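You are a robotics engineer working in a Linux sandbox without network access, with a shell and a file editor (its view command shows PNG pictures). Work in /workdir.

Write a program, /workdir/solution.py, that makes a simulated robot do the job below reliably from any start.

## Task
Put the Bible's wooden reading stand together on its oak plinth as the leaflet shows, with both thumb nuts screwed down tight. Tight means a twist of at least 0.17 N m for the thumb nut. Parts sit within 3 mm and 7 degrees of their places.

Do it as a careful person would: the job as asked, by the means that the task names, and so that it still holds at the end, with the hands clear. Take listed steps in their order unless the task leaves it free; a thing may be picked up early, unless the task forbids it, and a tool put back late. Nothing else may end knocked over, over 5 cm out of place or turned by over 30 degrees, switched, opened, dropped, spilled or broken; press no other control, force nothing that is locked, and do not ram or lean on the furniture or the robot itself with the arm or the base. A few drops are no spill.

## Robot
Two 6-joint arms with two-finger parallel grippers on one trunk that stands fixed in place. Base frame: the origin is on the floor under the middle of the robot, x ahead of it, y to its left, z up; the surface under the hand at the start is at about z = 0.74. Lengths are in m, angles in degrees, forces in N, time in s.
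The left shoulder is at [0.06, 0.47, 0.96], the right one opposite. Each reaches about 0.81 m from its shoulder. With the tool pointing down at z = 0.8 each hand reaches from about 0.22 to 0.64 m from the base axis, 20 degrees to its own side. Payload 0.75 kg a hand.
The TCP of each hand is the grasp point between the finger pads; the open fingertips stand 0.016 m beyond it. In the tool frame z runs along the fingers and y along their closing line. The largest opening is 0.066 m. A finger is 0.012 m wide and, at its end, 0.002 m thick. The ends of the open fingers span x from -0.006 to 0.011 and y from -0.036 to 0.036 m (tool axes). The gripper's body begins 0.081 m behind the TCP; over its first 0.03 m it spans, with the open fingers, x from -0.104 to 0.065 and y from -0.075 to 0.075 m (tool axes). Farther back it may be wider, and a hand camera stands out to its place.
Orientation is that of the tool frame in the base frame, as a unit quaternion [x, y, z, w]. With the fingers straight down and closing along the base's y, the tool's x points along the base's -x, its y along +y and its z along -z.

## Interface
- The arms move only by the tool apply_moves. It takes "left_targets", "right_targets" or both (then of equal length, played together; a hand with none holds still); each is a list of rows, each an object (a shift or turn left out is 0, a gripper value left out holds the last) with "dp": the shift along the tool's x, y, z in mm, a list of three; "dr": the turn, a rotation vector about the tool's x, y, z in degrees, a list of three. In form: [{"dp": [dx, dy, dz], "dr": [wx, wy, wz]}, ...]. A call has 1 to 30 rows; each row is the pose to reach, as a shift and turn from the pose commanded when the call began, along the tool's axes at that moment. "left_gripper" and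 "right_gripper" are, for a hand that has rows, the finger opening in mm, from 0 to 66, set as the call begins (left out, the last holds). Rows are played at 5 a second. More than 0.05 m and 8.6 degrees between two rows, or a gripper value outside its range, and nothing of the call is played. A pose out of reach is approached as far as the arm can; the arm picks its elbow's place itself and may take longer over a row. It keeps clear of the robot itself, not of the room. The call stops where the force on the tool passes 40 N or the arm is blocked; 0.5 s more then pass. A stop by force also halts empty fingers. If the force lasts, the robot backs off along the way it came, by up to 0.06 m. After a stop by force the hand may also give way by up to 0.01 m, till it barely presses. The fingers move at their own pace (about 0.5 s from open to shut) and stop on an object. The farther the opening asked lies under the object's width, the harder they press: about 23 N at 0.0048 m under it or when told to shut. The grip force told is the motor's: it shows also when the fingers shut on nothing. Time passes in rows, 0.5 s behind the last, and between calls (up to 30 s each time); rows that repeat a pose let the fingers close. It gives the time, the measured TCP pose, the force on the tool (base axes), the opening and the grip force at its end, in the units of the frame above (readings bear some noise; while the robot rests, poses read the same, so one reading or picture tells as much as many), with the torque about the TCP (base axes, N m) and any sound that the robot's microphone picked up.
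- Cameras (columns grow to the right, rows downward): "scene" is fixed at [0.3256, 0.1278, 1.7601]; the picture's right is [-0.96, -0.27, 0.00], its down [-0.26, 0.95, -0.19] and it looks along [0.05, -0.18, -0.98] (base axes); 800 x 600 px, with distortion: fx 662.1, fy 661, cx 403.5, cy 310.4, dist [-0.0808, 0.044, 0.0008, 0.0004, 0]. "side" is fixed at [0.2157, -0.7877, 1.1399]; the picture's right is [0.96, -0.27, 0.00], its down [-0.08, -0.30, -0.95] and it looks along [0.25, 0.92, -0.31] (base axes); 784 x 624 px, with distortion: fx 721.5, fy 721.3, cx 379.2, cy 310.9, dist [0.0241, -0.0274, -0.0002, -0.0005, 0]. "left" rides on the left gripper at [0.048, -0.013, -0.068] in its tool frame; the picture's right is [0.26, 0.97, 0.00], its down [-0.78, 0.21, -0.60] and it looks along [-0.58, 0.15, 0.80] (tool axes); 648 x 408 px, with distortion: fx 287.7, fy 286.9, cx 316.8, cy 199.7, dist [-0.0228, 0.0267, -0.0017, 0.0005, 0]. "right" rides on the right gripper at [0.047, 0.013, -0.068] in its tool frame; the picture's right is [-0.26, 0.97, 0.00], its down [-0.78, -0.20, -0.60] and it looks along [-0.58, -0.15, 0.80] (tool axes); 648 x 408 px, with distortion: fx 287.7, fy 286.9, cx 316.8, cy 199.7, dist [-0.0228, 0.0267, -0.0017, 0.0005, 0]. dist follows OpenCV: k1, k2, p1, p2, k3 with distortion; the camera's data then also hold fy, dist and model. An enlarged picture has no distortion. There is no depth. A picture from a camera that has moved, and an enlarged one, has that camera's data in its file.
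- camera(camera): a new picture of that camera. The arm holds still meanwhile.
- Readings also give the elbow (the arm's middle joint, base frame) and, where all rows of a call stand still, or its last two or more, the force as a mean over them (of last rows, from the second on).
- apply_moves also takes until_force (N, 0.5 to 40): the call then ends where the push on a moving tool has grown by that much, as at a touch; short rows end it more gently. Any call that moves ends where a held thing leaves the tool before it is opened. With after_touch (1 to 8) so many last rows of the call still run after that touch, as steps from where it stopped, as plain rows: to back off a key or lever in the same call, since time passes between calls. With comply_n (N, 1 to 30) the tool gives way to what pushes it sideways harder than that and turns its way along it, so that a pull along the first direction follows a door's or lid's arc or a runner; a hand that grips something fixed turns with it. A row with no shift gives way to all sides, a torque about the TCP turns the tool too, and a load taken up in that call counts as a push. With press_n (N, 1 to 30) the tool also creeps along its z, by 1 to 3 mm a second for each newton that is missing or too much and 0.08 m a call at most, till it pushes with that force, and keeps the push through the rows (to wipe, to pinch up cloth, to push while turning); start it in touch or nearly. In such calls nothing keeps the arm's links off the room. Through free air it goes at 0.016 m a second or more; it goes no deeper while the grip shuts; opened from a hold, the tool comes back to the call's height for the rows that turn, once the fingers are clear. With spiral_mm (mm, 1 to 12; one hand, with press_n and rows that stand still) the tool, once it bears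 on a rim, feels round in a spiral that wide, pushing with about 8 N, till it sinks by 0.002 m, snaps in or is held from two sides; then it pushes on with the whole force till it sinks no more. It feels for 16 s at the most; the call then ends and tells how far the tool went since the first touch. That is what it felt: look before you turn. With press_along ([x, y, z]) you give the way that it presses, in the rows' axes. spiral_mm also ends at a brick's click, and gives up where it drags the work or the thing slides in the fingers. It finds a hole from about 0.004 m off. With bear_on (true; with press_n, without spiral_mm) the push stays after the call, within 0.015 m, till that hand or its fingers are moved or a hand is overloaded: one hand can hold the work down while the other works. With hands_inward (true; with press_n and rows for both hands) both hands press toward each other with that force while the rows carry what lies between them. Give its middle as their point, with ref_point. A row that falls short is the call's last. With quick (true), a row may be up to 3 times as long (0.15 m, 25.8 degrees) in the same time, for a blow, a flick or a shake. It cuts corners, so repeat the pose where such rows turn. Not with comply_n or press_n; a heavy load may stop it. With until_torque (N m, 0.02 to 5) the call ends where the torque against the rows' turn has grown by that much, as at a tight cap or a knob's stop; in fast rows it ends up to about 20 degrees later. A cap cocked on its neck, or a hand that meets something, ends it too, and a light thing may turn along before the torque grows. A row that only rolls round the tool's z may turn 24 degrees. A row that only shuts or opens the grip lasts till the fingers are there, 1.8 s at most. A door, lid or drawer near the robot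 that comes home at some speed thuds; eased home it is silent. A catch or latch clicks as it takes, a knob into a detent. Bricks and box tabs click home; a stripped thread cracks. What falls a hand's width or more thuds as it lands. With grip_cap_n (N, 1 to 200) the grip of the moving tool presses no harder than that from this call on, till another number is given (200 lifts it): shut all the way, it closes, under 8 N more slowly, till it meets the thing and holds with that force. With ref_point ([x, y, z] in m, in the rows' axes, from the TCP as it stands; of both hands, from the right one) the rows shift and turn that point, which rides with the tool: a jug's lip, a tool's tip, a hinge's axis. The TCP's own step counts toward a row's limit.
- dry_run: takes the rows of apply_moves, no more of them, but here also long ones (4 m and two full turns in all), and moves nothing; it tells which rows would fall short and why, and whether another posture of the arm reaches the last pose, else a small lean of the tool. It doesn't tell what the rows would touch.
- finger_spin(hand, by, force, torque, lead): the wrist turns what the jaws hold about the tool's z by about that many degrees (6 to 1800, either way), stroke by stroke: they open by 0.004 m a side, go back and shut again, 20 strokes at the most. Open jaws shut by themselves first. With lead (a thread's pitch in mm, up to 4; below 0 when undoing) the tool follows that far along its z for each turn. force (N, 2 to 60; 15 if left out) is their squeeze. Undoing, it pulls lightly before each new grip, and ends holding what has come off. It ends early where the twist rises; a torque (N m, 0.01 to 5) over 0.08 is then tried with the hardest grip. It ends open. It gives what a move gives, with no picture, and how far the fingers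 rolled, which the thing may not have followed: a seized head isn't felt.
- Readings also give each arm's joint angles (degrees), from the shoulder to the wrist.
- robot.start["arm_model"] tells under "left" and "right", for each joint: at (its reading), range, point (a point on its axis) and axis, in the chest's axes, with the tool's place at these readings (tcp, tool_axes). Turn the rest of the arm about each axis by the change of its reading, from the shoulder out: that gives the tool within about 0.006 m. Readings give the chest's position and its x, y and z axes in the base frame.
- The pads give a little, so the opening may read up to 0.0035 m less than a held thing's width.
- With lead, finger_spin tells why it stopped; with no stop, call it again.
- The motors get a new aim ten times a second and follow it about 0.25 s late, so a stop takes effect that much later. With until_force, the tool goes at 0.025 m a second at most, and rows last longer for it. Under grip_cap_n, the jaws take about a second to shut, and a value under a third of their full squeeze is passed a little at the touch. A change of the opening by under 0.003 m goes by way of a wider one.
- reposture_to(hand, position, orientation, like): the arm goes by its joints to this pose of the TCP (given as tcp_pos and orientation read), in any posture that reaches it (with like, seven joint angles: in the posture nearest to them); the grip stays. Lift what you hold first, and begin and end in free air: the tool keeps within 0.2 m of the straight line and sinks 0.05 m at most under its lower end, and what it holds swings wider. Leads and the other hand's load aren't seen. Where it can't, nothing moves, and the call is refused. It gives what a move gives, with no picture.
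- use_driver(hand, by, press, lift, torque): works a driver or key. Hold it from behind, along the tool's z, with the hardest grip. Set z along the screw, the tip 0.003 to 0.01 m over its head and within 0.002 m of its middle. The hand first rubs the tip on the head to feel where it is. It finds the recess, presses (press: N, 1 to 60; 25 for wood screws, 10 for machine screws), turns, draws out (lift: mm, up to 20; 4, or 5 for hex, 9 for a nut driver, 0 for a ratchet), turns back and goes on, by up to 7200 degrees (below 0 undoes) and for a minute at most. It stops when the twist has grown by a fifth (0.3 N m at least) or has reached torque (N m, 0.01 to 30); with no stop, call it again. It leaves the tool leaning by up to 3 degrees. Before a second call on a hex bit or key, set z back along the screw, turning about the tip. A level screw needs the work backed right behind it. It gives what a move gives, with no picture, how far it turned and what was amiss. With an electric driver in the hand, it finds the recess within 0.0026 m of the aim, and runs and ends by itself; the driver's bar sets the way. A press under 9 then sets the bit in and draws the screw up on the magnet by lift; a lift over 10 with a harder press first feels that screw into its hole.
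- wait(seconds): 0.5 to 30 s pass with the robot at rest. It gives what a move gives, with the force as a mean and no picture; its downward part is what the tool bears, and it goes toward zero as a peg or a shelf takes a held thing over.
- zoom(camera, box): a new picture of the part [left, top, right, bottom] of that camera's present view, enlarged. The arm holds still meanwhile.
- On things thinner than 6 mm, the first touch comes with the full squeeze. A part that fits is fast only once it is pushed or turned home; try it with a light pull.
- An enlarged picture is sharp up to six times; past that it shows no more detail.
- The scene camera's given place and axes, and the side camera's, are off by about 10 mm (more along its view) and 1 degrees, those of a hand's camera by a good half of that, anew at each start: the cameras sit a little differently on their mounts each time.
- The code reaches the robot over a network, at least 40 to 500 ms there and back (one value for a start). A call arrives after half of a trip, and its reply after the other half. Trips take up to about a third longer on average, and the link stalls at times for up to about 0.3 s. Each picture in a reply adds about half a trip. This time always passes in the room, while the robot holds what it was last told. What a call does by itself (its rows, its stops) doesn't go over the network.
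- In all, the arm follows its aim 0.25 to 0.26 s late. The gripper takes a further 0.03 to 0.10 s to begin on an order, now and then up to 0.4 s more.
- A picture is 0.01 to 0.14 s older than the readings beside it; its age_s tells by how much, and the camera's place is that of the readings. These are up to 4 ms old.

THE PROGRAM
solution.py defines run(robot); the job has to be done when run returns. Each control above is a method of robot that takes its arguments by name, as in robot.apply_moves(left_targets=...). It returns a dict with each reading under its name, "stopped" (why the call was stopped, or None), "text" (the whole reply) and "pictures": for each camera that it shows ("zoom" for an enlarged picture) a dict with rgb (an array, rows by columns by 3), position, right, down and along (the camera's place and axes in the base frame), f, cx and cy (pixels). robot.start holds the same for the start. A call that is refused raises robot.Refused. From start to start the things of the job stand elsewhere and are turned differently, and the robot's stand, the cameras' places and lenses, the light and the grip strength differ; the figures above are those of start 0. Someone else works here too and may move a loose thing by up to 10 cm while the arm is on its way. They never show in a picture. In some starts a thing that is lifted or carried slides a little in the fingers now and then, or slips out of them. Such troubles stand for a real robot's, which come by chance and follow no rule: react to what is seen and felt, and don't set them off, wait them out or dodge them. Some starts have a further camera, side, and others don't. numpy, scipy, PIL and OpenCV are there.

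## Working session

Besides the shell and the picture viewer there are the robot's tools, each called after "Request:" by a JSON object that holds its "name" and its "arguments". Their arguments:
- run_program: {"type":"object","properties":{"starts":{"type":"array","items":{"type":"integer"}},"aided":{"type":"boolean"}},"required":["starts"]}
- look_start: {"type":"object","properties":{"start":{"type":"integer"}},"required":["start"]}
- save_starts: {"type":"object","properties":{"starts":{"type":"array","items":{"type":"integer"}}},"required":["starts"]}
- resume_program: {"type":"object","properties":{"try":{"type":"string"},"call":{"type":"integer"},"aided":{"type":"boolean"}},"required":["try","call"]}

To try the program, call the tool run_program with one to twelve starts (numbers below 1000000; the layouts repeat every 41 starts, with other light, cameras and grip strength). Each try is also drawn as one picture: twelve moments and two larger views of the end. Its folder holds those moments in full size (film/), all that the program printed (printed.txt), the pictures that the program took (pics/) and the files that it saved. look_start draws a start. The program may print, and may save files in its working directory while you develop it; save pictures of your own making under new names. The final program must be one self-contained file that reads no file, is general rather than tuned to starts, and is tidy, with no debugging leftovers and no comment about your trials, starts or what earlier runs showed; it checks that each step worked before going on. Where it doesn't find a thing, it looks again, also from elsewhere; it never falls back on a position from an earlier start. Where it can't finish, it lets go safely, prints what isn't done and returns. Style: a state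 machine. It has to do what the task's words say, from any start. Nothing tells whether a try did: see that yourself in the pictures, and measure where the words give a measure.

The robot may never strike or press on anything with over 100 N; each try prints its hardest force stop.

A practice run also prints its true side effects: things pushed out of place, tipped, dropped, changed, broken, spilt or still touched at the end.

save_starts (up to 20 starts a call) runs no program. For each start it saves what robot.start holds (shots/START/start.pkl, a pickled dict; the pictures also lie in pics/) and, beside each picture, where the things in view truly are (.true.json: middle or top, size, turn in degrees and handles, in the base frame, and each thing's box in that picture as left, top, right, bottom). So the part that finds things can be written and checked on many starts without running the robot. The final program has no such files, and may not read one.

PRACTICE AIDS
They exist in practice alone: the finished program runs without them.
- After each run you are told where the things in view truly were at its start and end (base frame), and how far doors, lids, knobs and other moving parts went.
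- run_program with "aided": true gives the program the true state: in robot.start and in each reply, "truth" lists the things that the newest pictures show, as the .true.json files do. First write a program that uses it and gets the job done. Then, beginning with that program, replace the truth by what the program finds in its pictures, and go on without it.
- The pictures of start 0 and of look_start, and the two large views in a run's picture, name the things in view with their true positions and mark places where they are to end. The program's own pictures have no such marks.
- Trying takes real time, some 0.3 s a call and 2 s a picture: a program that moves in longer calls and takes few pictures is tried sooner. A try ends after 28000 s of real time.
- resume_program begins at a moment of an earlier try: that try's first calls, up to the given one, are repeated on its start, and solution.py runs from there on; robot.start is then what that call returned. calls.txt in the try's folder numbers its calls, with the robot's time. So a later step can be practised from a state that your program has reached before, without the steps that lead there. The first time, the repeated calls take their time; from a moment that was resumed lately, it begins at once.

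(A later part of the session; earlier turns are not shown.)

```bash
cd /workdir; cat src/d_fit.py src/e_arm.py
```

```text
# ----------------------------------------------- fitting shapes to pictures

class Slack:
    """What is unknown about a pose: shifts along and turns round three axes at a pivot."""

    def __init__(self, pivot, millimetres, degrees, axes=np.eye(3)):
        self.pivot, self.axes = np.array(pivot, float), axes
        self.scale = np.diag(np.r_[np.ones(3) * millimetres * MM, np.ones(3) * degrees * DEG])
        self.value, self.doubt = np.zeros(6), np.eye(6)

    def motion(self):
        step = self.scale @ self.value
        rotation = turn(self.axes @ step[3:])
        return frame(rotation, self.pivot + self.axes @ step[:3] - rotation @ self.pivot)

    def effect(self, points, gradients):
        """How the measures with these gradients at these points change with each unknown."""
        arms = points - carry(self.motion(), self.pivot)
        return np.hstack([gradients @ self.axes, np.cross(arms, gradients) @ self.axes]) @ self.scale


class Placed:
    """Something with a guessed pose, moved by its slacks from the first to the last."""

    def __init__(self, guess, slacks=()):
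        self.guess, self.slacks = guess, list(slacks)

    @property
    def pose(self):
        pose = self.guess
        for slack in self.slacks:
            pose = slack.motion() @ pose
        return pose


class Body(Placed):
    """A shape in the room. One that is not measured only hides others."""

    def __init__(self, shape, guess, slacks=(), measured=True, margin=0.0):
        super().__init__(guess, slacks)
        self.shape, self.measured, self.margin = shape, measured, margin
        self.support, self.seen = 0.0, 0.0


def camera_pose(picture):
    axes = np.array([picture["right"], picture["down"], picture["along"]], float).T
    return rigid(frame(axes, picture["position"]))


class View(Placed):
    """A picture, with the pose that its camera is thought to have."""

    def __init__(self, picture, guess=None, slacks=(), mat=None):
        super().__init__(camera_pose(picture) if guess is None else guess, slacks)
        self.mat = mat
        self.focal = np.array([picture["f"], picture.get("fy", picture["f"])], float)
        self.centre = np.array([picture["cx"], picture["cy"]], float)
        self.distortion = np.array(picture.get("dist", np.zeros(5)), float)
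        self.rgb = cv2.GaussianBlur(np.asarray(picture["rgb"], np.float32), (0, 0), 0.6)
        self.size = np.array(self.rgb.shape[1::-1])

    def pixels(self, local):
        """Pixels of points given in the camera's frame; far off for those out of its field."""
        depth = np.maximum(local[..., 2], 1e-4)
        x, y = local[..., 0] / depth, local[..., 1] / depth
        k1, k2, p1, p2, k3 = self.distortion
        r2 = np.minimum(x * x + y * y, 2.5)
        radial = 1 + r2 * (k1 + r2 * (k2 + r2 * k3))
        bent = np.stack([x * radial + 2 * p1 * x * y + p2 * (r2 + 2 * x * x),
                         y * radial + 2 * p2 * x * y + p1 * (r2 + 2 * y * y)], -1)
        return np.clip(bent * self.focal + self.centre, -1e4, 1e4)

    def project(self, points):
        return self.pixels(carry(inverse(self.pose), points))

    def inside(self, pixels, border=3):
        return np.all((pixels >= border) & (pixels <= self.size - 1 - border), axis=-1)

    def sample(self, pixels):
        pixels = pixels.astype(np.float32)
        return cv2.remap(self.rgb, pixels[..., 0], pixels[..., 1], cv2.INTER_LINEAR,
                         borderMode=cv2.BORDER_REPLICATE)

    def read(self, image, points, outside):
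        """The values of an image of this view at points in the room."""
        pixels = self.project(points)
        u, v = np.moveaxis(np.clip(pixels.round().astype(int), 0, self.size - 1), -1, 0)
        return np.where(self.inside(pixels, 0), image[v, u], outside)

    def covered(self, bodies, border=0):
        """Where the picture shows these bodies."""
        mask = np.zeros(self.size[::-1], np.uint8)
        for body in bodies:
            placing = inverse(self.pose) @ body.pose
            for *_, corners in body.shape.solids:
                local = carry(placing, corners)
                if local[:, 2].max() > 0.005:
                    cv2.fillConvexPoly(mask, cv2.convexHull(self.pixels(local).round().astype(np.int32)), 1)
        return grown(mask, border) > 0

    def mat_tone(self):
        """The mat's colour: the least red of the large areas on the table."""
        xs, ys = np.meshgrid(np.arange(0.3, 0.7, 0.004), np.arange(-0.6, 0.4, 0.004))
        pixels = self.project(np.stack([xs, ys, np.full_like(xs, TABLE)], -1))
        tone = tones(self.sample(pixels))[self.inside(pixels)]
        tone = tone[tone[:, 2] > np.percentile(tone[:, 2], 75) - 0.6]
        middle = np.median(tone[tone[:, 0] <= np.percentile(tone[:, 0], 20)], axis=0)
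        for _ in range(5):
            spread = np.linalg.norm((tone - middle)[:, :2], axis=1)
            middle = np.median(tone[spread <= max(0.04, np.percentile(spread, 5))], axis=0)
        return middle

    def materials(self):
        """Each pixel's material, by its hue round the grey point beside the mat's colour."""
        tone = tones(self.rgb) - self.mat
        red, yellow = tone[..., 0] - 0.12, tone[..., 1] + 0.045
        hue, strength = np.arctan2(yellow, red) / DEG, np.hypot(red, yellow)
        grey = np.where(tone[..., 2] > -0.4, WHITE, BLACK)
        return np.select([strength < 0.06, (hue > 112) | (hue < -165), strength < np.where(grey == BLACK, 0.13, 0.08),
                          hue > 67, hue > 43, hue > -20], [grey, MAT, grey, BRASS, OAK, WALNUT], grey)

    def shows(self, material):
        """Where the picture may show a material; glare leaves brass almost white."""
        return (self.materials == material) | ((material == BRASS) & (self.rgb[..., :2].min(-1) > 245))

    def colour_match(self, body, others):
        """The share of a body's picture that has its colour."""
        eye = self.pose[:3, 3]
        points = carry(body.pose, body.shape.skin(4 * MM))[::1 + len(body.shape.skin(4 * MM)) // 400]
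        points = points[cast(eye, points, others)[0] > 1]
        found = self.read(self.shows(body.shape.material), points, -1)
        return float(np.sum(found == 1) / (np.sum(found >= 0) + 1e-9))


def grown(image, radius):
    return cv2.dilate(image, cv2.getStructuringElement(cv2.MORPH_ELLIPSE, (2 * radius + 1,) * 2))


def tones(rgb):
    """Colours as (log red/green, log green/blue, log brightness)."""
    logs = np.log(rgb + 8)
    return np.stack([logs[..., 0] - logs[..., 1], logs[..., 1] - logs[..., 2],
                     np.log(rgb.mean(-1) + 8)], -1)


def cast(eye, targets, bodies, shrink=0.0):
    """For rays from eye through targets: the first hit's range (1 at the target), material, normal."""
    reach = np.full(len(targets), np.inf)
    material = np.full(len(targets), MAT)
    normal = np.zeros((len(targets), 3))
    for body in bodies:
        pose = body.pose
        origin = carry(inverse(pose), eye)
        rays = (targets - eye) @ pose[:3, :3]
        ways = unit(rays)
        for planes, middle, radius, stuff, _ in body.shape.solids:
            offset = middle - origin
            near = np.flatnonzero(offset @ offset - (ways @ offset) ** 2 < (radius + body.margin) ** 2)
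            if not len(near):
                continue
            slopes = rays[near] @ planes[:, :3].T + 1e-12
            ranges = -(planes[:, :3] @ origin + planes[:, 3] + shrink - body.margin) / slopes
            entries = np.where(slopes < 0, ranges, -np.inf)
            entry = entries.max(1)
            hit = (entry < np.where(slopes > 0, ranges, np.inf).min(1)) & (entry > 0) & (entry < reach[near])
            reach[near[hit]], material[near[hit]] = entry[hit], stuff
            normal[near[hit]] = planes[entries[hit].argmax(1), :3] @ pose[:3, :3].T
    return reach, material, normal


class Edges:
    """The model edges that a view should show, and the picture's edges near each of them."""

    CHOICES = 4

    def __init__(self, view, bodies, slacks, radius):
        self.view = view
        camera = view.pose
        eye = camera[:3, 3]
        parts = []
        for index, body in enumerate(bodies):
            if body.measured:
                pose = body.pose
                points, tangents, pits = body.shape.edges(carry(inverse(pose), eye))
                parts.append(np.hstack([carry(pose, points), tangents @ pose[:3, :3].T,
                                        pits @ pose[:3, :3].T, np.full((len(points), 1), index)]))
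        table = np.vstack(parts + [np.zeros((0, 10))])
        table = table[view.inside(view.project(table[:, :3]))]
        table = table[cast(eye, table[:, :3], bodies, 0.25 * MM)[0] > 1]
        points, tangents, pits = table[:, :3], table[:, 3:6], table[:, 6:9]
        distance = np.linalg.norm(points - eye, axis=1)
        outward = np.cross(unit(points - eye), tangents)
        squareness = np.linalg.norm(outward, axis=1)
        outward = unit(outward)
        aside = outward * np.maximum(0.7 * MM, 1.5 * distance / view.focal[0])[:, None]
        far_a, stuff_a, normal_a = cast(eye, points - aside, bodies)
        far_b, stuff_b, normal_b = cast(eye, points + aside, bodies)

        contrast = COLOURS[stuff_b] - COLOURS[stuff_a]
        differ = stuff_a != stuff_b
        pit = np.sum(pits * outward, 1)
        is_pit = ~differ & (np.abs(pit) > 0.15) & (stuff_a != MAT)
        gap = np.abs(np.minimum(far_a, 9) - np.minimum(far_b, 9)) * distance
        crease = ~differ & (stuff_a != MAT) & ((np.sum(normal_a * normal_b, 1) < 0.75) | (gap > 15 * MM))
        contrast[is_pit] = np.outer(-np.sign(pit[is_pit]), (0, 0, 0.3))
        weight = np.select([differ, is_pit, crease], [1.0, 0.6, 0.4]) * np.clip(squareness * 1.5, 0, 1)
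        own = np.array([body.shape.material for body in bodies])[table[:, 9].astype(int)]
        weight[((stuff_a == BLACK) | (stuff_b == BLACK)) != (own == BLACK)] = 0
        weight[(own == BLACK) & ~differ] = 0
        weight[np.minimum(far_a, far_b) < 1 - 8 * MM / distance] = 0

        tops = [np.isin(stuff, (OAK, WALNUT)) & (normal[:, 2] > 0.95)
                for stuff, normal in ((stuff_a, normal_a), (stuff_b, normal_b))]
        glossy = (tops[0] | tops[1]) & (eye[2] - points[:, 2] < 0.75 * distance)

        keep = weight > 0.1
        points, tangents, outward = points[keep], tangents[keep], outward[keep]
        self.points, self.weight, self.contrast = points, weight[keep], contrast[keep]
        self.owner, self.shiny, self.glossy = table[keep, 9].astype(int), own[keep] == BRASS, glossy[keep]
        self.pixels = view.project(points)
        self.along = unit(view.project(points + 1e-4 * tangents) - self.pixels)
        self.normal = self.along[:, ::-1] * (1, -1)
        growth = np.sum((view.project(points + 1e-4 * outward) - self.pixels) * self.normal, 1) / 1e-4
        self.normal *= np.sign(growth)[:, None]
        gradients = outward * np.abs(growth)[:, None]
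        self.jacobian = np.zeros((len(points), 6 * len(slacks)))
        for k, slack in enumerate(slacks):
            sign = np.array([(slack in body.slacks) - (slack in view.slacks) for body in bodies])
            self.jacobian[:, 6 * k:6 * k + 6] = slack.effect(points, gradients) * sign[self.owner, None]
        self.offsets, self.strengths = self.search(radius)

    def search(self, radius):
        if not len(self.points):
            return np.zeros((0, self.CHOICES)), np.zeros((0, self.CHOICES))
        steps = np.arange(-radius - 3, radius + 4)
        line = self.pixels[:, None] + steps[:, None] * self.normal[:, None]
        rgb = sum(self.view.sample(line + t * self.along[:, None]) for t in (-2, -1, 0, 1, 2)) / 5
        tone = tones(rgb)
        glare = self.shiny[:, None] * np.clip((rgb[..., 0] - 235) / 18, 0, 1)
        tone[..., 1] += glare * np.maximum(0.7 - tone[..., 1], 0)
        slope = np.linalg.norm(rgb[:, 2:] - rgb[:, :-2], axis=2)
        before, here, after = slope[:, 1:-3], slope[:, 2:-2], slope[:, 3:-1]
        peak = (here >= before) & (here > after) & self.view.inside(line[:, 3:-3])
        refined = steps[3:-3] + 0.5 * (before - after) / np.minimum(before - 2 * here + after, -1e-6)
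        change = (tone[:, 6:] + tone[:, 5:-1] - tone[:, :-6] - tone[:, 1:-5]) / 2
        sharp = tone[:, 4:-2, 2] - tone[:, 2:-4, 2]
        trust = np.where(np.abs(self.contrast[:, 2:]) > 0.7, (1, 1, 0.3), (1, 1, 0.08))
        template = self.contrast * trust
        match = np.einsum("nsc,nc->ns", change, template) / (np.sum(template * self.contrast, 1) + 1e-9)[:, None]
        coloured = np.abs(self.contrast[:, :2]).sum(1) > 0
        shading = np.where(self.contrast[:, 2:] == 0, np.abs(sharp), sharp * np.sign(self.contrast[:, 2:]))
        strength = np.where(coloured[:, None], np.minimum(match * 1.6, 1) * np.minimum(here / 14, 1),
                            (shading - 0.03) / 0.14)
        washed_out = 0.7 * self.glossy[:, None] * np.clip((np.abs(sharp) - 0.03) / 0.14, 0, 1)
        strength = np.clip(strength, washed_out, 1) * peak
        rank = strength * (0.7 + 0.3 * here / (here.max(1, keepdims=True) + 1e-9))
        best = np.argsort(-rank * (1 - 0.3 * np.abs(steps[3:-3]) / radius), axis=1)[:, :self.CHOICES]
        return np.take_along_axis(refined * peak, best, 1), np.take_along_axis(rank, best, 1)


def settle(jacobian, weight, offsets, strengths, values, starts, widths):
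    """Pulls each start to the nearest pose at which model and picture edges meet; gives the best."""
    size = len(values)
    steps = starts - values
    for width in widths:
        misses = offsets - (steps @ jacobian.T)[:, :, None]
        votes = strengths * np.exp(-0.5 * np.minimum((misses / width) ** 2, 40))
        total = votes.sum(2)
        miss = (votes * misses).sum(2) / total.clip(1e-9)
        trust = weight * total / (total + 0.2) / (2 * width ** 2)
        information = (jacobian.T * trust[:, None]) @ jacobian + np.eye(size)
        pull = (trust * miss) @ jacobian - (values + steps)
        steps = steps + np.linalg.solve(information, pull[:, :, None])[:, :, 0]
    misses = offsets - (steps @ jacobian.T)[:, :, None]
    agreement = (strengths * np.exp(-0.5 * np.minimum((misses / max(1.5, widths[-1])) ** 2, 40))).max(2)
    best = np.argmax(agreement @ weight - 0.7 * np.sum((values + steps) ** 2, 1))
    return values + steps[best], agreement[best], information[best]


def fit(sights, radius=30):
    """Moves the slacks of (view, bodies) pairs till the shapes lie on the pictures' edges.

    Each body is left with how much of its edges was in sight (seen) and the share
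    of those that the pictures bear out (support).
    """
    bodies = list(dict.fromkeys(body for _, shown in sights for body in shown))
    slacks = list(dict.fromkeys(s for placed in [view for view, _ in sights] + bodies for s in placed.slacks))
    random = np.random.default_rng(1)
    for reach in [r for r in (radius, radius // 2) if r > 8] + [8, 4]:
        found = [Edges(view, shown, slacks, reach) for view, shown in sights]
        jacobian, weight, offsets, strengths = (
            np.concatenate([getattr(edges, name) for edges in found])
            for name in ("jacobian", "weight", "offsets", "strengths"))
        values = np.concatenate([slack.value for slack in slacks])
        starts = values[None]
        if reach > 8 and len(weight):
            scatter = random.normal(size=(15, len(values)))
            moved = np.sqrt(np.mean((scatter @ jacobian.T) ** 2))
            starts = np.vstack([starts, values + scatter * min(1.2, 0.45 * reach / (moved + 1e-9))])
        widths = np.geomspace(reach / 3.5, max(0.9, reach / 14), 9)
        values, agreement, information = settle(jacobian, weight, offsets, strengths, values, starts, widths)
        doubt = np.linalg.inv(information)
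        for k, slack in enumerate(slacks):
            own = slice(6 * k, 6 * k + 6)
            slack.value, slack.doubt = values[own], doubt[own, own]
    owners = np.array([bodies.index(shown[k]) for edges, (_, shown) in zip(found, sights) for k in edges.owner])
    for index, body in enumerate(bodies):
        mine = owners == index
        body.seen = float(weight[mine].sum())
        body.support = float(agreement[mine] @ weight[mine]) / (body.seen + 1e-9)


# -------------------------------------------------------------------- arms

UPPER_ARM, UPPER_BEND, FOREARM, HAND = 0.3059, 11.31 * DEG, 0.3, 0.2
LOWEST = np.array([-175, -104, 2, -175, -105, -175]) * DEG
HIGHEST = np.array([175, 70, 178, 175, 126, 175]) * DEG
# How far each soft joint hangs from its command, and how far friction holds it back.
SAG = np.array([0, 0.6, -0.3, -0.1, 0.9, 0]) * DEG
PLAY = np.array([0.1, 0.7, 0.25, 0.1, 0.15, 0.1]) * DEG
# How large the errors of the six joint readings and of the arm's place may be.
ERROR_SIZES = np.r_[np.array([1.2, 0.7, 0.7, 3.5, 1.5, 1.5]) * DEG, np.array([13, 13, 7]) * MM]
DOWN = np.diag([-1.0, 1.0, -1.0])
WIDE = 0.066


def about_y(angle):
    c, s = np.cos(angle), np.sin(angle)
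    return np.array([[c, 0, s], [0, 1, 0], [-s, 0, c]])


def about_z(angle):
    c, s = np.cos(angle), np.sin(angle)
    return np.array([[c, -s, 0], [s, c, 0], [0, 0, 1]])


class Arm:
    """One arm. Its poses are true ones: the readings less the errors that its camera has shown."""

    def __init__(self, robot, name):
        self.robot, self.name = robot, name
        self.side = 1 if name == "left" else -1
        self.shoulder = np.array([0.06, 0.47 * self.side, 0.96])
        self.mount = nominal_mount(self.side)
        self.errors, self.doubt = np.zeros(9), np.diag(ERROR_SIZES ** 2)
        self.residue = np.eye(4)
        self.mat, self.grasp = None, None
        self.rest = frame(DOWN, (0.32, 0.58 * self.side, 1.03))
        self.take(robot.start)
        self.forget_command()

    def take(self, reply):
        self.reply = reply
        rotation = Rotation.from_quat(reply[self.name + "_orientation"]).as_matrix()
        self.read = frame(rotation, reply[self.name + "_tcp_pos"])
        self.opening = reply[self.name + "_opening"]
        told = np.delete(reply[self.name + "_joint angles"], 2) * DEG
        self.joints = told + wrap(self.solve(self.read, np.sign(told[4]))[0] - told)

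    def forget_command(self):
        self.command, self.trend = self.joints - SAG, np.zeros(6)

    @property
    def pose(self):
        return self.pose_at(self.joints)

    def modelled(self, joints, errors):
        return shift(*errors[6:]) @ self.links(joints + errors[:6])[2]

    def pose_at(self, joints):
        return self.modelled(joints, self.errors) @ self.residue

    def reach(self, pose):
        """The joint readings for a true pose, and how much of the arm's length is to spare."""
        joints, spare = self.solve(shift(*-self.errors[6:]) @ pose @ inverse(self.residue))
        return joints - self.errors[:6], spare

    def joints_for(self, pose):
        return self.reach(pose)[0]

    def sensitivity(self):
        here = self.modelled(self.joints, self.errors)
        return np.array([difference(self.modelled(self.joints, self.errors + 1e-5 * step), here)
                         for step in np.eye(9)]).T / 1e-5

    def slack(self):
        """What is unknown about the hand's true pose."""
        sensitivity = self.sensitivity()
        slack = Slack(self.pose[:3, 3], 1.2, 0.35)
        slack.scale = np.linalg.cholesky(sensitivity @ self.doubt @ sensitivity.T + slack.scale ** 2)
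        return slack

    def learn(self, slack):
        """Takes in where a picture has shown the hand to be."""
        seen = slack.motion() @ self.pose
        expected = slack.scale @ slack.scale.T
        gain = self.doubt @ self.sensitivity().T @ np.linalg.inv(expected)
        self.errors = self.errors + gain @ difference(seen, self.modelled(self.joints, self.errors))
        self.doubt = self.doubt - gain @ (expected - slack.scale @ slack.doubt @ slack.scale.T) @ gain.T
        self.doubt += 0.004 * np.diag(ERROR_SIZES ** 2)
        self.residue = inverse(self.modelled(self.joints, self.errors)) @ seen

    def links(self, joints):
        """Elbow, wrist and the tool's read pose at these joint angles."""
        waist, shoulder, elbow, roll, pitch, tool = joints
        base = about_z(-self.side * waist)
        elbow_at = self.shoulder + UPPER_ARM * base @ about_y(shoulder + UPPER_BEND)[:, 2]
        rotation = base @ about_y(shoulder + elbow)
        wrist_at = elbow_at + FOREARM * rotation[:, 2]
        rotation = rotation @ about_z(-self.side * roll) @ about_y(pitch) @ about_z(-self.side * tool)
        return elbow_at, wrist_at, frame(rotation, wrist_at + HAND * rotation[:, 2])

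    def bodies(self, slacks=(), margin=3 * MM):
        """The arm as bodies that hide things; the fingers come first."""
        elbow, wrist, _ = self.links(self.joints + self.errors[:6])
        bodies = [Body(finger_shape(self.opening), self.pose, slacks, False, margin),
                  Body(PALM, self.pose, slacks, False, 3 * margin)]
        for a, b in ((self.shoulder, elbow), (elbow, wrist)):
            axes = np.array([*across(unit(b - a)), unit(b - a)]).T
            bodies.append(Body(LINK, frame(axes, a + self.errors[6:]), measured=False))
        return bodies

    def solve(self, read, bend=1):
        """The joint angles for a read pose, and how much of the arm's length is to spare."""
        wrist = read[:3, 3] - HAND * read[:3, 2] - self.shoulder
        cosine = (wrist @ wrist - UPPER_ARM ** 2 - FOREARM ** 2) / (2 * UPPER_ARM * FOREARM)
        elbow = np.arccos(np.clip(cosine, -1, 1))
        upper = np.arctan2(np.hypot(*wrist[:2]), wrist[2]) - np.arctan2(
            FOREARM * np.sin(elbow), UPPER_ARM + FOREARM * np.cos(elbow))
        rest = (about_z(heading(wrist)) @ about_y(upper + elbow)).T @ read[:3, :3]
        joints = np.array([-self.side * heading(wrist), upper - UPPER_BEND, elbow + UPPER_BEND,
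                           -self.side * np.arctan2(bend * rest[1, 2], bend * rest[0, 2]),
                           bend * np.arccos(np.clip(rest[2, 2], -1, 1)),
                           -self.side * np.arctan2(bend * rest[2, 1], -bend * rest[2, 0])])
        return joints, UPPER_ARM + FOREARM - length(wrist)

    def rows(self, commands):
        back = inverse(self.links(self.command)[2])
        steps = [back @ self.links(command)[2] for command in commands]
        return [{"dp": (step[:3, 3] / MM).tolist(), "dr": (turn_vector(step[:3, :3]) / DEG).tolist()}
                for step in steps]

    def play(self, path, learn=0.6, opening=None, **options):
        """Runs through a few sets of joint angles, leading each joint by its friction."""
        commands, last = [], self.joints
        distance, angle = apart(self.links(self.command + SAG)[2], self.links(path[0])[2])
        lead_in = np.linspace(last, path[0], 2 + int(max(distance / 0.042, angle / (7.5 * DEG))))[1:-1]
        for joints in [*lead_in, *path]:
            self.trend = np.clip(self.trend + (joints - last) / (0.15 * DEG), -1, 1)
            commands.append(joints - SAG + self.trend * PLAY)
            last = joints
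        if opening is not None:
            options[self.name + "_gripper"] = float(np.clip(opening / MM, 0, 66))
        reply = self.robot.apply_moves(**{self.name + "_targets": self.rows(commands)}, **options)
        self.take(reply)
        self.command = commands[-1] - learn * np.clip(last - self.joints, -DEG, DEG)
        short = "out of reach" in reply["text"] and apart(self.pose, self.pose_at(last))[0] > 12 * MM
        if reply["stopped"] or short:
            self.forget_command()
        return reply["stopped"] or (short and "kept short of its aim")

    def follow(self, path, pace=1.0, **options):
        """Goes through sets of joint angles in rows of a fitting size; tells why it was stopped."""
        corners = [self.joints, *path]
        fine = np.vstack([np.linspace(a, b, 2 + int(np.abs(b - a).max() / (2 * DEG))) for a, b in zip(corners, path)])
        poses = [self.links(joints)[2] for joints in fine]
        gone = np.cumsum([0] + [max(d / 0.032, a / (6.5 * DEG), 1e-6) for d, a in map(apart, poses, poses[1:])])
        marks = np.linspace(0, gone[-1], 2 + int(gone[-1] / pace))[1:]
        rows = [np.array([np.interp(mark, gone, angles) for angles in fine.T]) for mark in [*marks, gone[-1]]]
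        for k in range(0, len(rows), 28):
            stopped = self.play(rows[k:k + 28], learn=0.4 if k + 28 >= len(rows) else 0, **options)
            if stopped:
                return stopped
        return None

    def straight(self, pose):
        distance, angle = apart(self.pose, pose)
        count = max(1, int(np.ceil(max(distance / 0.015, angle / (5 * DEG)))))
        return [self.joints_for(between(self.pose, pose, (k + 1) / count)) for k in range(count)]

    def move(self, pose, pace=0.5, **options):
        return self.follow(self.straight(pose), pace, **options)

    def grip(self, opening, **options):
        options[self.name + "_gripper"] = float(np.clip(opening / MM, 0, 66))
        self.take(self.robot.apply_moves(**{self.name + "_targets": [{}, {}]}, **options))

    def roll(self, angle, sink=0.0, step=23 * DEG, **options):
        """Turns the last joint alone to an angle while sinking along the fingers; tells why it was stopped."""
        twist = -self.side * (angle - self.command[5])
        count = max(1, int(np.ceil(abs(twist) / step)))
        rows = [{"dp": [0, 0, sink / MM * k / count], "dr": [0, 0, twist / DEG * k / count]} for k in range(1, count + 1)]
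        reply = self.robot.apply_moves(**{self.name + "_targets": rows}, **options)
        self.take(reply)
        if reply["stopped"]:
            self.forget_command()
        else:
            self.command = np.r_[self.solve(self.links(self.command)[2] @ shift(z=sink))[0][:5], angle]
        return reply["stopped"]

    def feel_in(self, newtons, millimetres):
        """Presses straight down and feels round in a spiral till the load sinks in."""
        self.take(self.robot.apply_moves(**{self.name + "_targets": [{}, {}]}, press_n=newtons, spiral_mm=millimetres,
                                         press_along=(-self.pose[2, :3]).tolist()))
        self.forget_command()

    @property
    def twist(self):
        """The torque with which the hand turns something clockwise round its fingers."""
        return -float(self.read[:3, 2] @ self.reply[self.name + "_wrist_torque"])

    def picture(self):
        """A picture of the hand's camera, whose place also tells where the arm has crept to."""
        picture = self.robot.camera(camera=self.name)["pictures"][self.name]
        self.read = camera_pose(picture) @ inverse(nominal_mount(self.side))
        self.joints = self.joints + wrap(self.solve(self.read, np.sign(self.joints[4]))[0] - self.joints)
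        return picture
```

```bash
cd /workdir; cat src/f_world.py src/g_find.py
```

```text
# ------------------------------------------------------------------- world

ON_TABLE = ((3, 3, 0), (0, 0, 1.5))
IN_SEAT = ((1.5, 1.5, 0.5), (1, 1, 1))
IN_HAND = ((2.5, 0.5, 2.5), (1, 3.5, 1))
LEANING = ((3, 3, 1.5), (2, 2, 2))
PADS = np.array([3.5, 0, 8]) * MM  # where the fingers bear on a part, in the tool frame


class Thing:
    """A thing on the table, or carried by a hand or by another thing."""

    def __init__(self, kind, pose):
        self.kind, self.shape = kind, kind.shape
        self.carrier, self.local, self.freedom = None, pose, ON_TABLE
        self.support, self.seen, self.colour = 0.0, 0.0, 0.0
        self.proved = False

    @property
    def pose(self):
        return self.local if self.carrier is None else self.carrier.pose @ self.local

    @property
    def held(self):
        return isinstance(self.carrier, Arm)

    @property
    def shown(self):
        """Whether the last look bore it out."""
        return self.seen > 6 and self.support > 0.45 and self.colour > 0.3

    @property
    def gainsaid(self):
        """Whether the last look had its place in sight and did not bear it out."""
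        return self.seen > 6 and not self.shown

    def put(self, pose):
        self.local = pose if self.carrier is None else inverse(self.carrier.pose) @ pose

    def attach(self, carrier, freedom):
        """From now on it moves with the carrier, and is that unsure (mm, degrees) along the carrier's axes."""
        pose = self.pose
        self.carrier, self.freedom = carrier, freedom
        self.put(pose)

    def slack(self, widen=1):
        millimetres, degrees = np.array(self.freedom) * widen
        if self.carrier is None:
            return Slack(self.pose[:3, 3], millimetres, degrees)
        pivot = carry(self.carrier.pose, PADS) if self.held else self.pose[:3, 3]
        return Slack(pivot, millimetres, degrees, self.carrier.pose[:3, :3])

    def points(self, spacing=2 * MM):
        return carry(self.pose, self.shape.skin(spacing))


class World:
    """The arms and the things, kept in step with what the cameras show."""

    def __init__(self, robot):
        self.robot = robot
        self.arms = self.left, self.right = Arm(robot, "left"), Arm(robot, "right")
        self.things, self.decoys, self.clutter = [], [], Clutter()
        self.scene, self.scene_error, self.scene_known = None, np.eye(4), False

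    def other(self, arm):
        return self.left if arm is self.right else self.right

    def all(self, kind):
        return [thing for thing in self.things if thing.kind is kind]

    def missing(self, kind):
        return max(0, NEEDED[kind] - len(self.all(kind)))

    def add(self, kind, pose):
        self.things.append(Thing(kind, pose))
        return self.things[-1]

    def forget(self, thing):
        self.things = [each for each in self.things if thing not in (each, each.carrier)]

    def load(self, arm):
        return next((thing for thing in self.things if thing.carrier is arm), None)

    def riders(self, holder):
        return [thing for thing in self.things if thing.carrier is holder]

    def scene_view(self):
        picture = self.robot.camera(camera="scene")["pictures"]["scene"]
        self.scene = View(picture, self.scene_error @ camera_pose(picture))
        self.scene.mat = self.scene.mat_tone()
        return self.scene

    def close_view(self, point, half):
        """An enlarged picture of the scene camera round a point, if that is in its field."""
        size, middle = self.scene.size, self.scene.project(point)
        if not self.scene.inside(middle):
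            return None
        halves = size / size.min() * half * self.scene.focal[0] / length(point - self.scene.pose[:3, 3])
        halves = np.clip(halves, size / 12, size / 2)
        middle = np.clip(middle, halves, size - halves)
        box = [int(value) for value in (*(middle - halves), *(middle + halves))]
        picture = self.robot.zoom(camera="scene", box=box)["pictures"]["zoom"]
        return View(picture, self.scene_error @ camera_pose(picture), mat=self.scene.mat)

    def hand_view(self, arm):
        picture = arm.picture()
        return View(picture, arm.pose @ arm.mount, mat=arm.mat)

    def relief(self, things):
        """The height of these things over the table, cell by cell."""
        heights = np.zeros(MAP_SIZE, np.float32)
        for points in (thing.points() for thing in things):
            np.maximum.at(heights, cells(points), points[:, 2] - TABLE)
        return heights

    def hiding(self, arm=None, slacks=None):
        """The parts of both arms that may hide things from a hand's camera or from the scene camera."""
        bodies = []
        for each in self.arms:
            chain = slacks[each] if slacks else ()
            bodies += each.bodies(chain, 1.2 * MM)[:1] if each is arm else each.bodies(chain)
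        return bodies

    def calibrate(self, arm):
        """Finds the hand camera's place on its mount from the outlines of the fingers."""
        pictures = []
        for opening in (0.02, WIDE):
            arm.grip(opening)
            pictures.append((arm.picture(), finger_shape(arm.opening)))
        arm.mat = View(pictures[-1][0]).mat_tone()
        mount = nominal_mount(arm.side)
        for start in [ORIGIN] + [sign * 1.5 * axis for axis in np.eye(3) for sign in (1, -1)]:
            slack = Slack(mount[:3, 3], np.array([4.5, 3.5, 6.5]), 0.5)
            slack.value[:3] = start
            sights = [(View(picture, mount, [slack]), [Body(shape, np.eye(4))]) for picture, shape in pictures]
            fit(sights, 60)
            if min(bodies[0].support for _, bodies in sights) > 0.7:
                arm.mount = sights[0][0].pose
                return True
        return False

    def calibrate_scene(self, anchors):
        """Finds the scene camera's height and lean from things that are known to lie on the table."""
        views = [self.close_view(thing.pose[:3, 3], 0.16) for thing in anchors]
        error = Slack(self.scene.pose[:3, 3], np.array([8, 8, 14]), np.array([0.8, 0.8, 0.1]))
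        slacks = {thing: [Slack(thing.pose[:3, 3], np.array([20, 20, 0]), np.array([0, 0, 2]))]
                  for thing in self.things if thing.carrier is None}
        bodies = {thing: Body(thing.shape, thing.pose, slacks[thing.carrier or thing]) for thing in self.things}
        for view in views:
            view.slacks = [error]
        fit([(view, list(bodies.values()) + self.hiding()) for view in views], 12)
        self.scene_known = all(bodies[thing].support > 0.5 for thing in anchors)
        if self.scene_known:
            self.scene_error = error.motion() @ self.scene_error
            self.scene.guess = error.motion() @ self.scene.guess
            for thing in slacks:
                thing.put(bodies[thing].pose)

    def look(self, arm, target=None, above=False, radius=24):
        """Corrects the hand and all that its camera shows; tells whether the target was borne out.

        With above, the scene camera's picture of the target is taken in too; with no arm, that camera alone.
        """
        views = [self.hand_view(arm)] if arm else []
        if (above and self.scene_known) or not arm:
            views += filter(None, [self.close_view(target.pose[:3, 3], 0.17)])
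        views = views or [self.scene_view()]
        load = arm and self.load(arm)
        needed = {thing: 1 for thing in (target, load) if thing}
        slacks, bodies = self.match(arm, views, radius, needed)
        if load and load.gainsaid:
            self.find_in_hand(arm, views[0])
        if any(thing.gainsaid for thing in needed):
            needed = {thing: 3 if thing.gainsaid and thing is not load else 1 for thing in needed}
            slacks, bodies = self.match(arm, views, radius * max(needed.values()) ** 0.7, needed)
        shown = [thing for thing in bodies if thing.shown]
        if arm and sum(thing.seen for thing in shown if thing.carrier is not arm) > 25:
            for each in self.arms:
                if each is arm or self.load(each) in shown:
                    each.learn(slacks[each][0])
        for thing in shown:
            guess = bodies[thing].guess
            thing.local = rigid(thing.local @ inverse(guess) @ slacks[thing][0].motion() @ guess)
        self.view = views[0]
        return target is None or target.shown

    def find_in_hand(self, arm, view):
        """Finds where a held part is between the fingers, even if it has slid or turned a good way."""
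        load, view = self.load(arm), copy.copy(view)
        view.slacks = []
        others = [Body(thing.shape, thing.pose, measured=False) for thing in self.things if thing is not load]
        others += self.hiding(arm)

        def rated(pose, bonus=0.0):
            body = Body(load.shape, pose, [load.slack(1.3)])
            fit([(view, [body] + others)], 24)
            return bonus + body.seen * body.support / (body.seen + 4), body.pose

        marks = [rated(load.pose, 0.12)]
        if marks[0][0] < 0.72:
            material = load.shape.material
            credit = np.select([view.covered([body for body in others if body.shape.material in (material, BLACK)]),
                                view.shows(material), view.materials < WHITE], [0, 1, -1], 0)
            pads, steps = carry(arm.pose, PADS), np.linspace(-24, 24, 9) * MM
            poses = [shift(*arm.pose[:3, :3] @ (x, 0, z)) @ spin(arm.pose[:3, 1], degrees * DEG, pads) @ load.pose
                     for x in steps for z in steps for degrees in range(-30, 31, 10)]
            poses = [pose for pose in poses if load.shape.distance(carry(inverse(pose), [pads])) < 4 * MM
                     and load.shape.distance(carry(inverse(pose), [view.pose[:3, 3]])) > 12 * MM]
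            poses.sort(key=lambda pose: -credit[view.covered([Body(load.shape, pose)])].sum())
            marks += map(rated, poses[:5])
        mark, pose = max(marks, key=lambda each: each[0])
        if mark > 0.42:
            load.put(rigid(pose))

    def match(self, arm, views, radius, widened):
        """Fits all things that are near to the views, and once more without those that do not fit."""
        eye = views[0].pose[:3, 3]
        near = [thing for thing in self.things if any(
            view.inside(view.project(thing.points(10 * MM)), -10).any() for view in views)]
        doubted = [thing for thing in near if thing not in widened
                   and np.linalg.norm(thing.points(10 * MM) - eye, axis=1).min() > 0.16 + 1.3 * (eye[2] - TABLE)]
        for thing in self.things:
            thing.support = thing.seen = thing.colour = 0.0
        for _ in range(2):
            slacks = {None: [], **{each: [each.slack()] for each in self.arms}}
            for thing in sorted(self.things, key=lambda thing: isinstance(thing.carrier, Thing)):
                slacks[thing] = [thing.slack(widened.get(thing, 1))] + slacks[thing.carrier]
            bodies = {thing: Body(thing.shape, thing.pose, slacks[thing], thing not in doubted) for thing in near}
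            views[0].slacks = slacks[arm]
            sights = [(view, list(bodies.values()) + self.hiding(arm if view is views[0] else None, slacks))
                      for view in views]
            fit(sights, int(radius))
            measured = [thing for thing in near if thing not in doubted]
            for thing in measured:
                body = bodies[thing]
                thing.support, thing.seen = body.support, body.seen
                thing.colour = max(view.colour_match(body, [b for b in shown if b is not body]) for view, shown in sights)
            wrong = [thing for thing in measured if thing.seen > 12 and not thing.shown and thing not in widened]
            if not wrong:
                break
            doubted += wrong
        return slacks, bodies


# ---------------------------------------------------------- finding things

WORK_MIDDLE, WORK_HALVES = np.array([0.46, -0.08]), np.array([0.28, 0.5])


def sightings(view, known, shape, rest, load):
    """Poses at which the picture, laid flat on the table, shows the shape's outline in its colour."""
    skin = carry(rest, shape.skin())
    size = np.linalg.norm(skin[:, :2], axis=1).max()
    step = np.clip(size / 12, 1.2 * MM, 3 * MM)
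    border, ring = int(size / step) + 5, int(round(6 * MM / step))
    counts = (WORK_HALVES / step).astype(int) + border
    xs, ys = np.meshgrid(*(m + step * np.arange(-n, n + 1) for m, n in zip(WORK_MIDDLE, counts)), indexing="ij")
    ground = np.stack([xs, ys, np.full_like(xs, TABLE + 0.6 * skin[:, 2].max())], -1)
    alike = [body for body in known if body.shape.material in (shape.material, BLACK)]
    credit = np.select([view.covered(alike, 1) | (view.materials == BLACK), view.shows(shape.material),
                        np.isin(view.materials, [each.material for each in load]), view.covered(known)],
                       [0.3, 1.0, 0.55, 0.15], 0.0)
    flat = view.read(credit, ground, 0.3).astype(np.float32)
    best, yaws = np.zeros_like(flat), np.zeros_like(flat)
    round_about = 0.1 if np.ptp(skin[:, :2], axis=0).min() > 1.9 * size else 2 * np.pi if shape is SIDE else np.pi
    for yaw in np.arange(0, round_about, 4 * DEG if size > 0.04 else 10 * DEG):
        outline = np.zeros((2 * border + 1,) * 2, np.uint8)
        outline[tuple((carry(spin(EZ, yaw), skin)[:, :2] / step).round().astype(int).T + border)] = 1
        outline = cv2.morphologyEx(outline, cv2.MORPH_CLOSE, np.ones((3, 3), np.uint8))
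        around = grown(outline, ring) - outline
        score = cv2.filter2D(flat, -1, (outline / outline.sum() - around / around.sum()).astype(np.float32))
        yaws[score > best], best = yaw, np.maximum(score, best)
    best, found = best[border:-border, border:-border], []
    xs, ys, yaws = (grid[border:-border, border:-border] for grid in (xs, ys, yaws))
    while best.max() > 0.33 and len(found) < 6:
        k = np.unravel_index(best.argmax(), best.shape)
        found.append((float(best[k]), flat_pose(xs[k], ys[k], TABLE, yaws[k])))
        offsets = carry(inverse(found[-1][1]), np.stack([xs, ys, xs], -1))[..., :2]
        best[np.all(np.abs(offsets) < np.abs(skin[:, :2]).max(0) + 4 * MM, axis=-1)] = 0
    return found


def come_to_rest(shape, flat, heights, eye):
    """The pose in which a shape that seems from eye to lie flat on the table lies on a relief."""
    skin, pose = shape.skin(5 * MM), flat
    middle = carry(flat, skin.mean(0))
    slopes = np.array(list(itertools.product(np.linspace(-0.7, 0.7, 71), repeat=2)))
    for _ in range(2):
        points = carry(flat, skin)
        needed = TABLE + heights[cells(carry(pose, skin))] - points[:, 2]
        lifts = (needed - slopes @ (points - middle)[:, :2].T).max(1)
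        best = np.argmin(lifts + 2 * MM * np.abs(slopes).sum(1))
        rise = max(0.0, lifts[best]) * (eye - middle) / (eye - middle)[2]
        pose = shift(*rise) @ spin(np.cross(np.r_[slopes[best], 0], EZ), 1, middle) @ flat
    return pose


def has_bore(view, pose):
    """Whether a nut at this pose shows a dark hole, which a cap or a lid does not."""
    top = carry(pose, (0, 0, 7.5 * MM)) + 7.5 * MM * EZ
    angles = np.arange(12) * np.pi / 6
    out = np.stack([np.cos(angles), np.sin(angles), 0 * angles], -1) * MM
    light = tones(view.rgb)[..., 2]
    hole, face = (view.read(light, top + radius * out, 0) for radius in (1.8, 6))
    return np.median(face) - np.percentile(hole, 20) > 0.2


def footing(kind, pose):
    """How unsure the pose of a part is that lies like this."""
    level = any(rest[2, :3] @ pose[2, :3] > np.cos(1.5 * DEG) for rest in kind.rests)
    return ON_TABLE if level else LEANING


class Finder:
    """Looks for things in a view, and adds those that its edges and colours bear out to the world."""

    def __init__(self, world, view, arm=None):
        self.world, self.view, self.arm = world, view, arm

    def known(self):
        return [Body(thing.shape, thing.pose, measured=False) for thing in self.world.things] + self.world.hiding(self.arm)

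    def nearer(self, point, shape):
        half = 0.07 if np.ptp(shape.skin(), axis=0).max() < 0.1 else 0.16
        return self.view if self.arm else self.world.close_view(point, half) or self.view

    def rate(self, view, shape, pose, freedom, seats=()):
        """Fits a shape to the view, with what its seats seem to hold; gives a mark and the pose."""
        slack, others, view = Slack(pose[:3, 3], *np.array(freedom)), self.known(), copy.copy(view)
        if not (self.arm or self.world.scene_known):
            view.guess, view.slacks = view.pose, [Slack(ORIGIN, 12 * EZ, 0)]
        seated = [Body(each, pose @ seat, [slack]) for each, seat in seats]
        bodies = [Body(shape, pose, [slack])] + [body for body in seated if view.colour_match(body, others) > 0.25]
        radius = 12 * MM * view.focal[0] / length(pose[:3, 3] - view.pose[:3, 3])
        fit([(view, bodies + others)], int(np.clip(radius, 10, 40)))
        support = sum(body.seen * body.support for body in bodies) / (sum(body.seen for body in bodies) + 4)
        colour = view.colour_match(bodies[0], bodies[1:] + others)
        filled = sum(body.support > 0.4 for body in bodies[1:])
        if colour < 0.4 or (shape is NUT and not has_bore(view, bodies[0].pose)):
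            return 0.0, pose
        return support + (-0.12 if seats and not filled else 0.04 * filled), bodies[0].pose

    def find(self, kind, seats=()):
        """The poses at which the view shows things of a kind that are not known yet, the likeliest first."""
        options = [(score, flat, rest) for rest in kind.rests
                   for score, flat in sightings(self.view, self.known(), kind.shape, rest, [each for each, _ in seats])]
        ways = {plinth_kind: turns(EZ, 2), block_kind: turns(EZ, 2), peg_kind: turns(EZ, 2),
                cradle_kind: turns(EZ, 4)[:2]}.get(kind, [np.eye(4)])
        tried = [thing.pose for thing in self.world.decoys if thing.kind is kind]
        for _, flat, _ in sorted(options, key=lambda option: 0.5 * length(option[1][:2, 3] - WORK_MIDDLE) - option[0]):
            if any(length((flat - each)[:2, 3]) < 20 * MM for each in tried):
                continue
            tried.append(flat)
            view = self.nearer(flat[:3, 3], kind.shape)
            near = [each @ way @ rest for _, each, rest in options if apart(flat, each)[0] < 20 * MM for way in ways]
            if kind is nut_kind:
                near = [flat @ rest for rest in kind.rests[:2]] + [pose for pose in near if abs(pose[2, 2]) < 0.5]
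            guesses = [pose for each in near for pose in self.lies(kind, each)]
            mark, pose = max((self.rate(view, kind.shape, guess, 2 * np.array(footing(kind, guess)), seats)
                              for guess in guesses), key=lambda rated: rated[0])
            if mark > 0.56:
                yield pose

    def lies(self, kind, flat):
        """The ways in which a part may lie: on the table, or on the things that it overlaps."""
        poses = [flat]
        heights = cv2.erode(self.world.relief([thing for thing in self.world.things if not thing.held]), np.ones((2, 2)))
        for cap in (0.021, 0.033, 0.2) if kind not in HOLDERS else ():
            pose = come_to_rest(kind.shape, flat, np.where(heights > cap, 0.018, heights), self.view.pose[:3, 3])
            if all(apart(pose, other)[0] > 2 * MM for other in poses):
                poses.append(pose)
        return poses

    def fill(self, holder):
        """Adds the missing parts that stand in the seats of a holder."""
        world, view = self.world, self.nearer(holder.pose[:3, 3] + 0.03 * EZ, RAIL)
        for kind, seat in holder.kind.seats:
            taken = any(apart(thing.pose, holder.pose @ seat)[0] < 15 * MM for thing in world.all(kind))
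            if world.missing(kind) and not taken:
                mark, pose = self.rate(view, kind.shape, holder.pose @ seat, ((2.5, 2.5, 0), (0, 0, 1)))
                if mark > (0.55 if holder.kind is plinth_kind else 0.4):
                    world.add(kind, pose).attach(holder, IN_SEAT)

    def take_stock(self):
        """Finds all that is still missing, as far as this view shows it."""
        world = self.world
        for kind in HOLDERS:
            if not world.all(kind):
                seats = [(each.shape, seat) for each, seat in kind.seats if kind is not plinth_kind]
                for pose in itertools.islice(self.find(kind, seats), 1):
                    floor = footprint(world.add(kind, pose).points(), CELL)
                    for thing in world.things:
                        if thing.carrier is None and thing.kind not in HOLDERS and floor[cells(thing.points())].any():
                            world.forget(thing)
        for holder in (holder for kind in HOLDERS[::-1] for holder in world.all(kind)):
            if any(world.missing(kind) for kind, _ in holder.kind.seats):
                self.fill(holder)
        for kind in NEEDED:
            if kind not in HOLDERS:
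                for pose in itertools.islice(self.find(kind), world.missing(kind)):
                    world.add(kind, pose).freedom = footing(kind, pose)

    def follow(self, holder):
        """Finds a holder that has been moved, with all that it carries; tells whether it did."""
        world, things = self.world, self.world.things
        seats = [(rider.shape, rider.local) for rider in world.riders(holder)]
        world.forget(holder)
        pose = next((pose for pose in self.find(holder.kind, seats) if apart(pose, holder.pose)[0] < 0.16), None)
        world.things = things
        if pose is not None:
            holder.put(pose)
        return pose is not None

    def prove(self, nut):
        """Tells whether a thing shows to be a nut from close by, and finds out which face is up."""
        things = self.world.things
        self.world.forget(nut)
        poses = [nut.pose, nut.pose @ nut_kind.rests[1]]
        (mark, _), (other_mark, other) = (self.rate(self.view, NUT, pose, ON_TABLE) for pose in poses)
        self.world.things = things
        if other_mark > mark + 0.03:
            nut.put(other)
        return max(mark, other_mark) > 0.4


# ------------------------------------------------------------- free space

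CELL = 2 * MM
MAP_CORNER, MAP_SIZE = np.array([0.08, -0.9]), np.array([440, 840])
CELL_PLACES = np.stack(np.meshgrid(*(corner + CELL * np.arange(count) for corner, count in zip(MAP_CORNER, MAP_SIZE)),
                                   indexing="ij"), -1)


def cells(points):
    return tuple(np.clip(np.round((points[..., :2] - MAP_CORNER) / CELL).astype(int), 0, MAP_SIZE - 1).T)


def footprint(points, margin):
    mask = np.zeros(MAP_SIZE, np.uint8)
    mask[cells(points)] = 1
    return grown(mask, int(margin / CELL)) > 0


def distances(area):
    return CELL * cv2.distanceTransform((~area).astype(np.uint8), cv2.DIST_L2, 3)


class Clutter:
    """Everything on the table that is not part of the job, as what is left where no view shows the mat."""

    LEVELS = np.arange(0.002, 0.25, 0.01)

    def __init__(self):
        self.filled = np.ones((len(self.LEVELS), *(MAP_SIZE // 2)), bool)
        self.floor, self.heights = np.zeros(MAP_SIZE, bool), np.zeros(MAP_SIZE, np.float32)

    def carve(self, view, things, hiding):
        eye = view.pose[:3, 3]
        known = view.covered([Body(thing.shape, thing.pose) for thing in things], 3)
        free = ((view.materials == MAT) | known) & ~view.covered(hiding, 2)
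        free = cv2.erode(cv2.medianBlur(free.astype(np.uint8), 5), np.ones((2, 2), np.uint8)) > 0
        places = CELL_PLACES[::2, ::2]
        for filled, level in zip(self.filled, self.LEVELS):
            points = np.c_[places[filled], np.full(filled.sum(), TABLE + level)]
            steep = eye[2] - points[:, 2] > 0.45 * np.linalg.norm(points[:, :2] - eye[:2], axis=1)
            filled[filled] = ~(view.read(free, points, False) & steep)
        blocked = cv2.morphologyEx(self.filled[0].astype(np.uint8), cv2.MORPH_OPEN, np.ones((3, 3), np.uint8))
        self.floor = np.kron(blocked == 0, np.ones((2, 2), bool))
        blocked[:int(np.median(np.argmin(blocked, axis=0)[blocked.min(0) == 0])) + 4] = 0
        inner = 2 * CELL * cv2.distanceTransform(blocked, cv2.DIST_L2, 3)
        carved = 0.01 * (1 + np.cumprod(self.filled, axis=0).sum(0))
        heights = blocked * np.minimum(carved, np.minimum(0.1 + inner, 10 * grown(inner, 6)))
        self.heights = np.kron(heights, np.ones((2, 2))).astype(np.float32)
```

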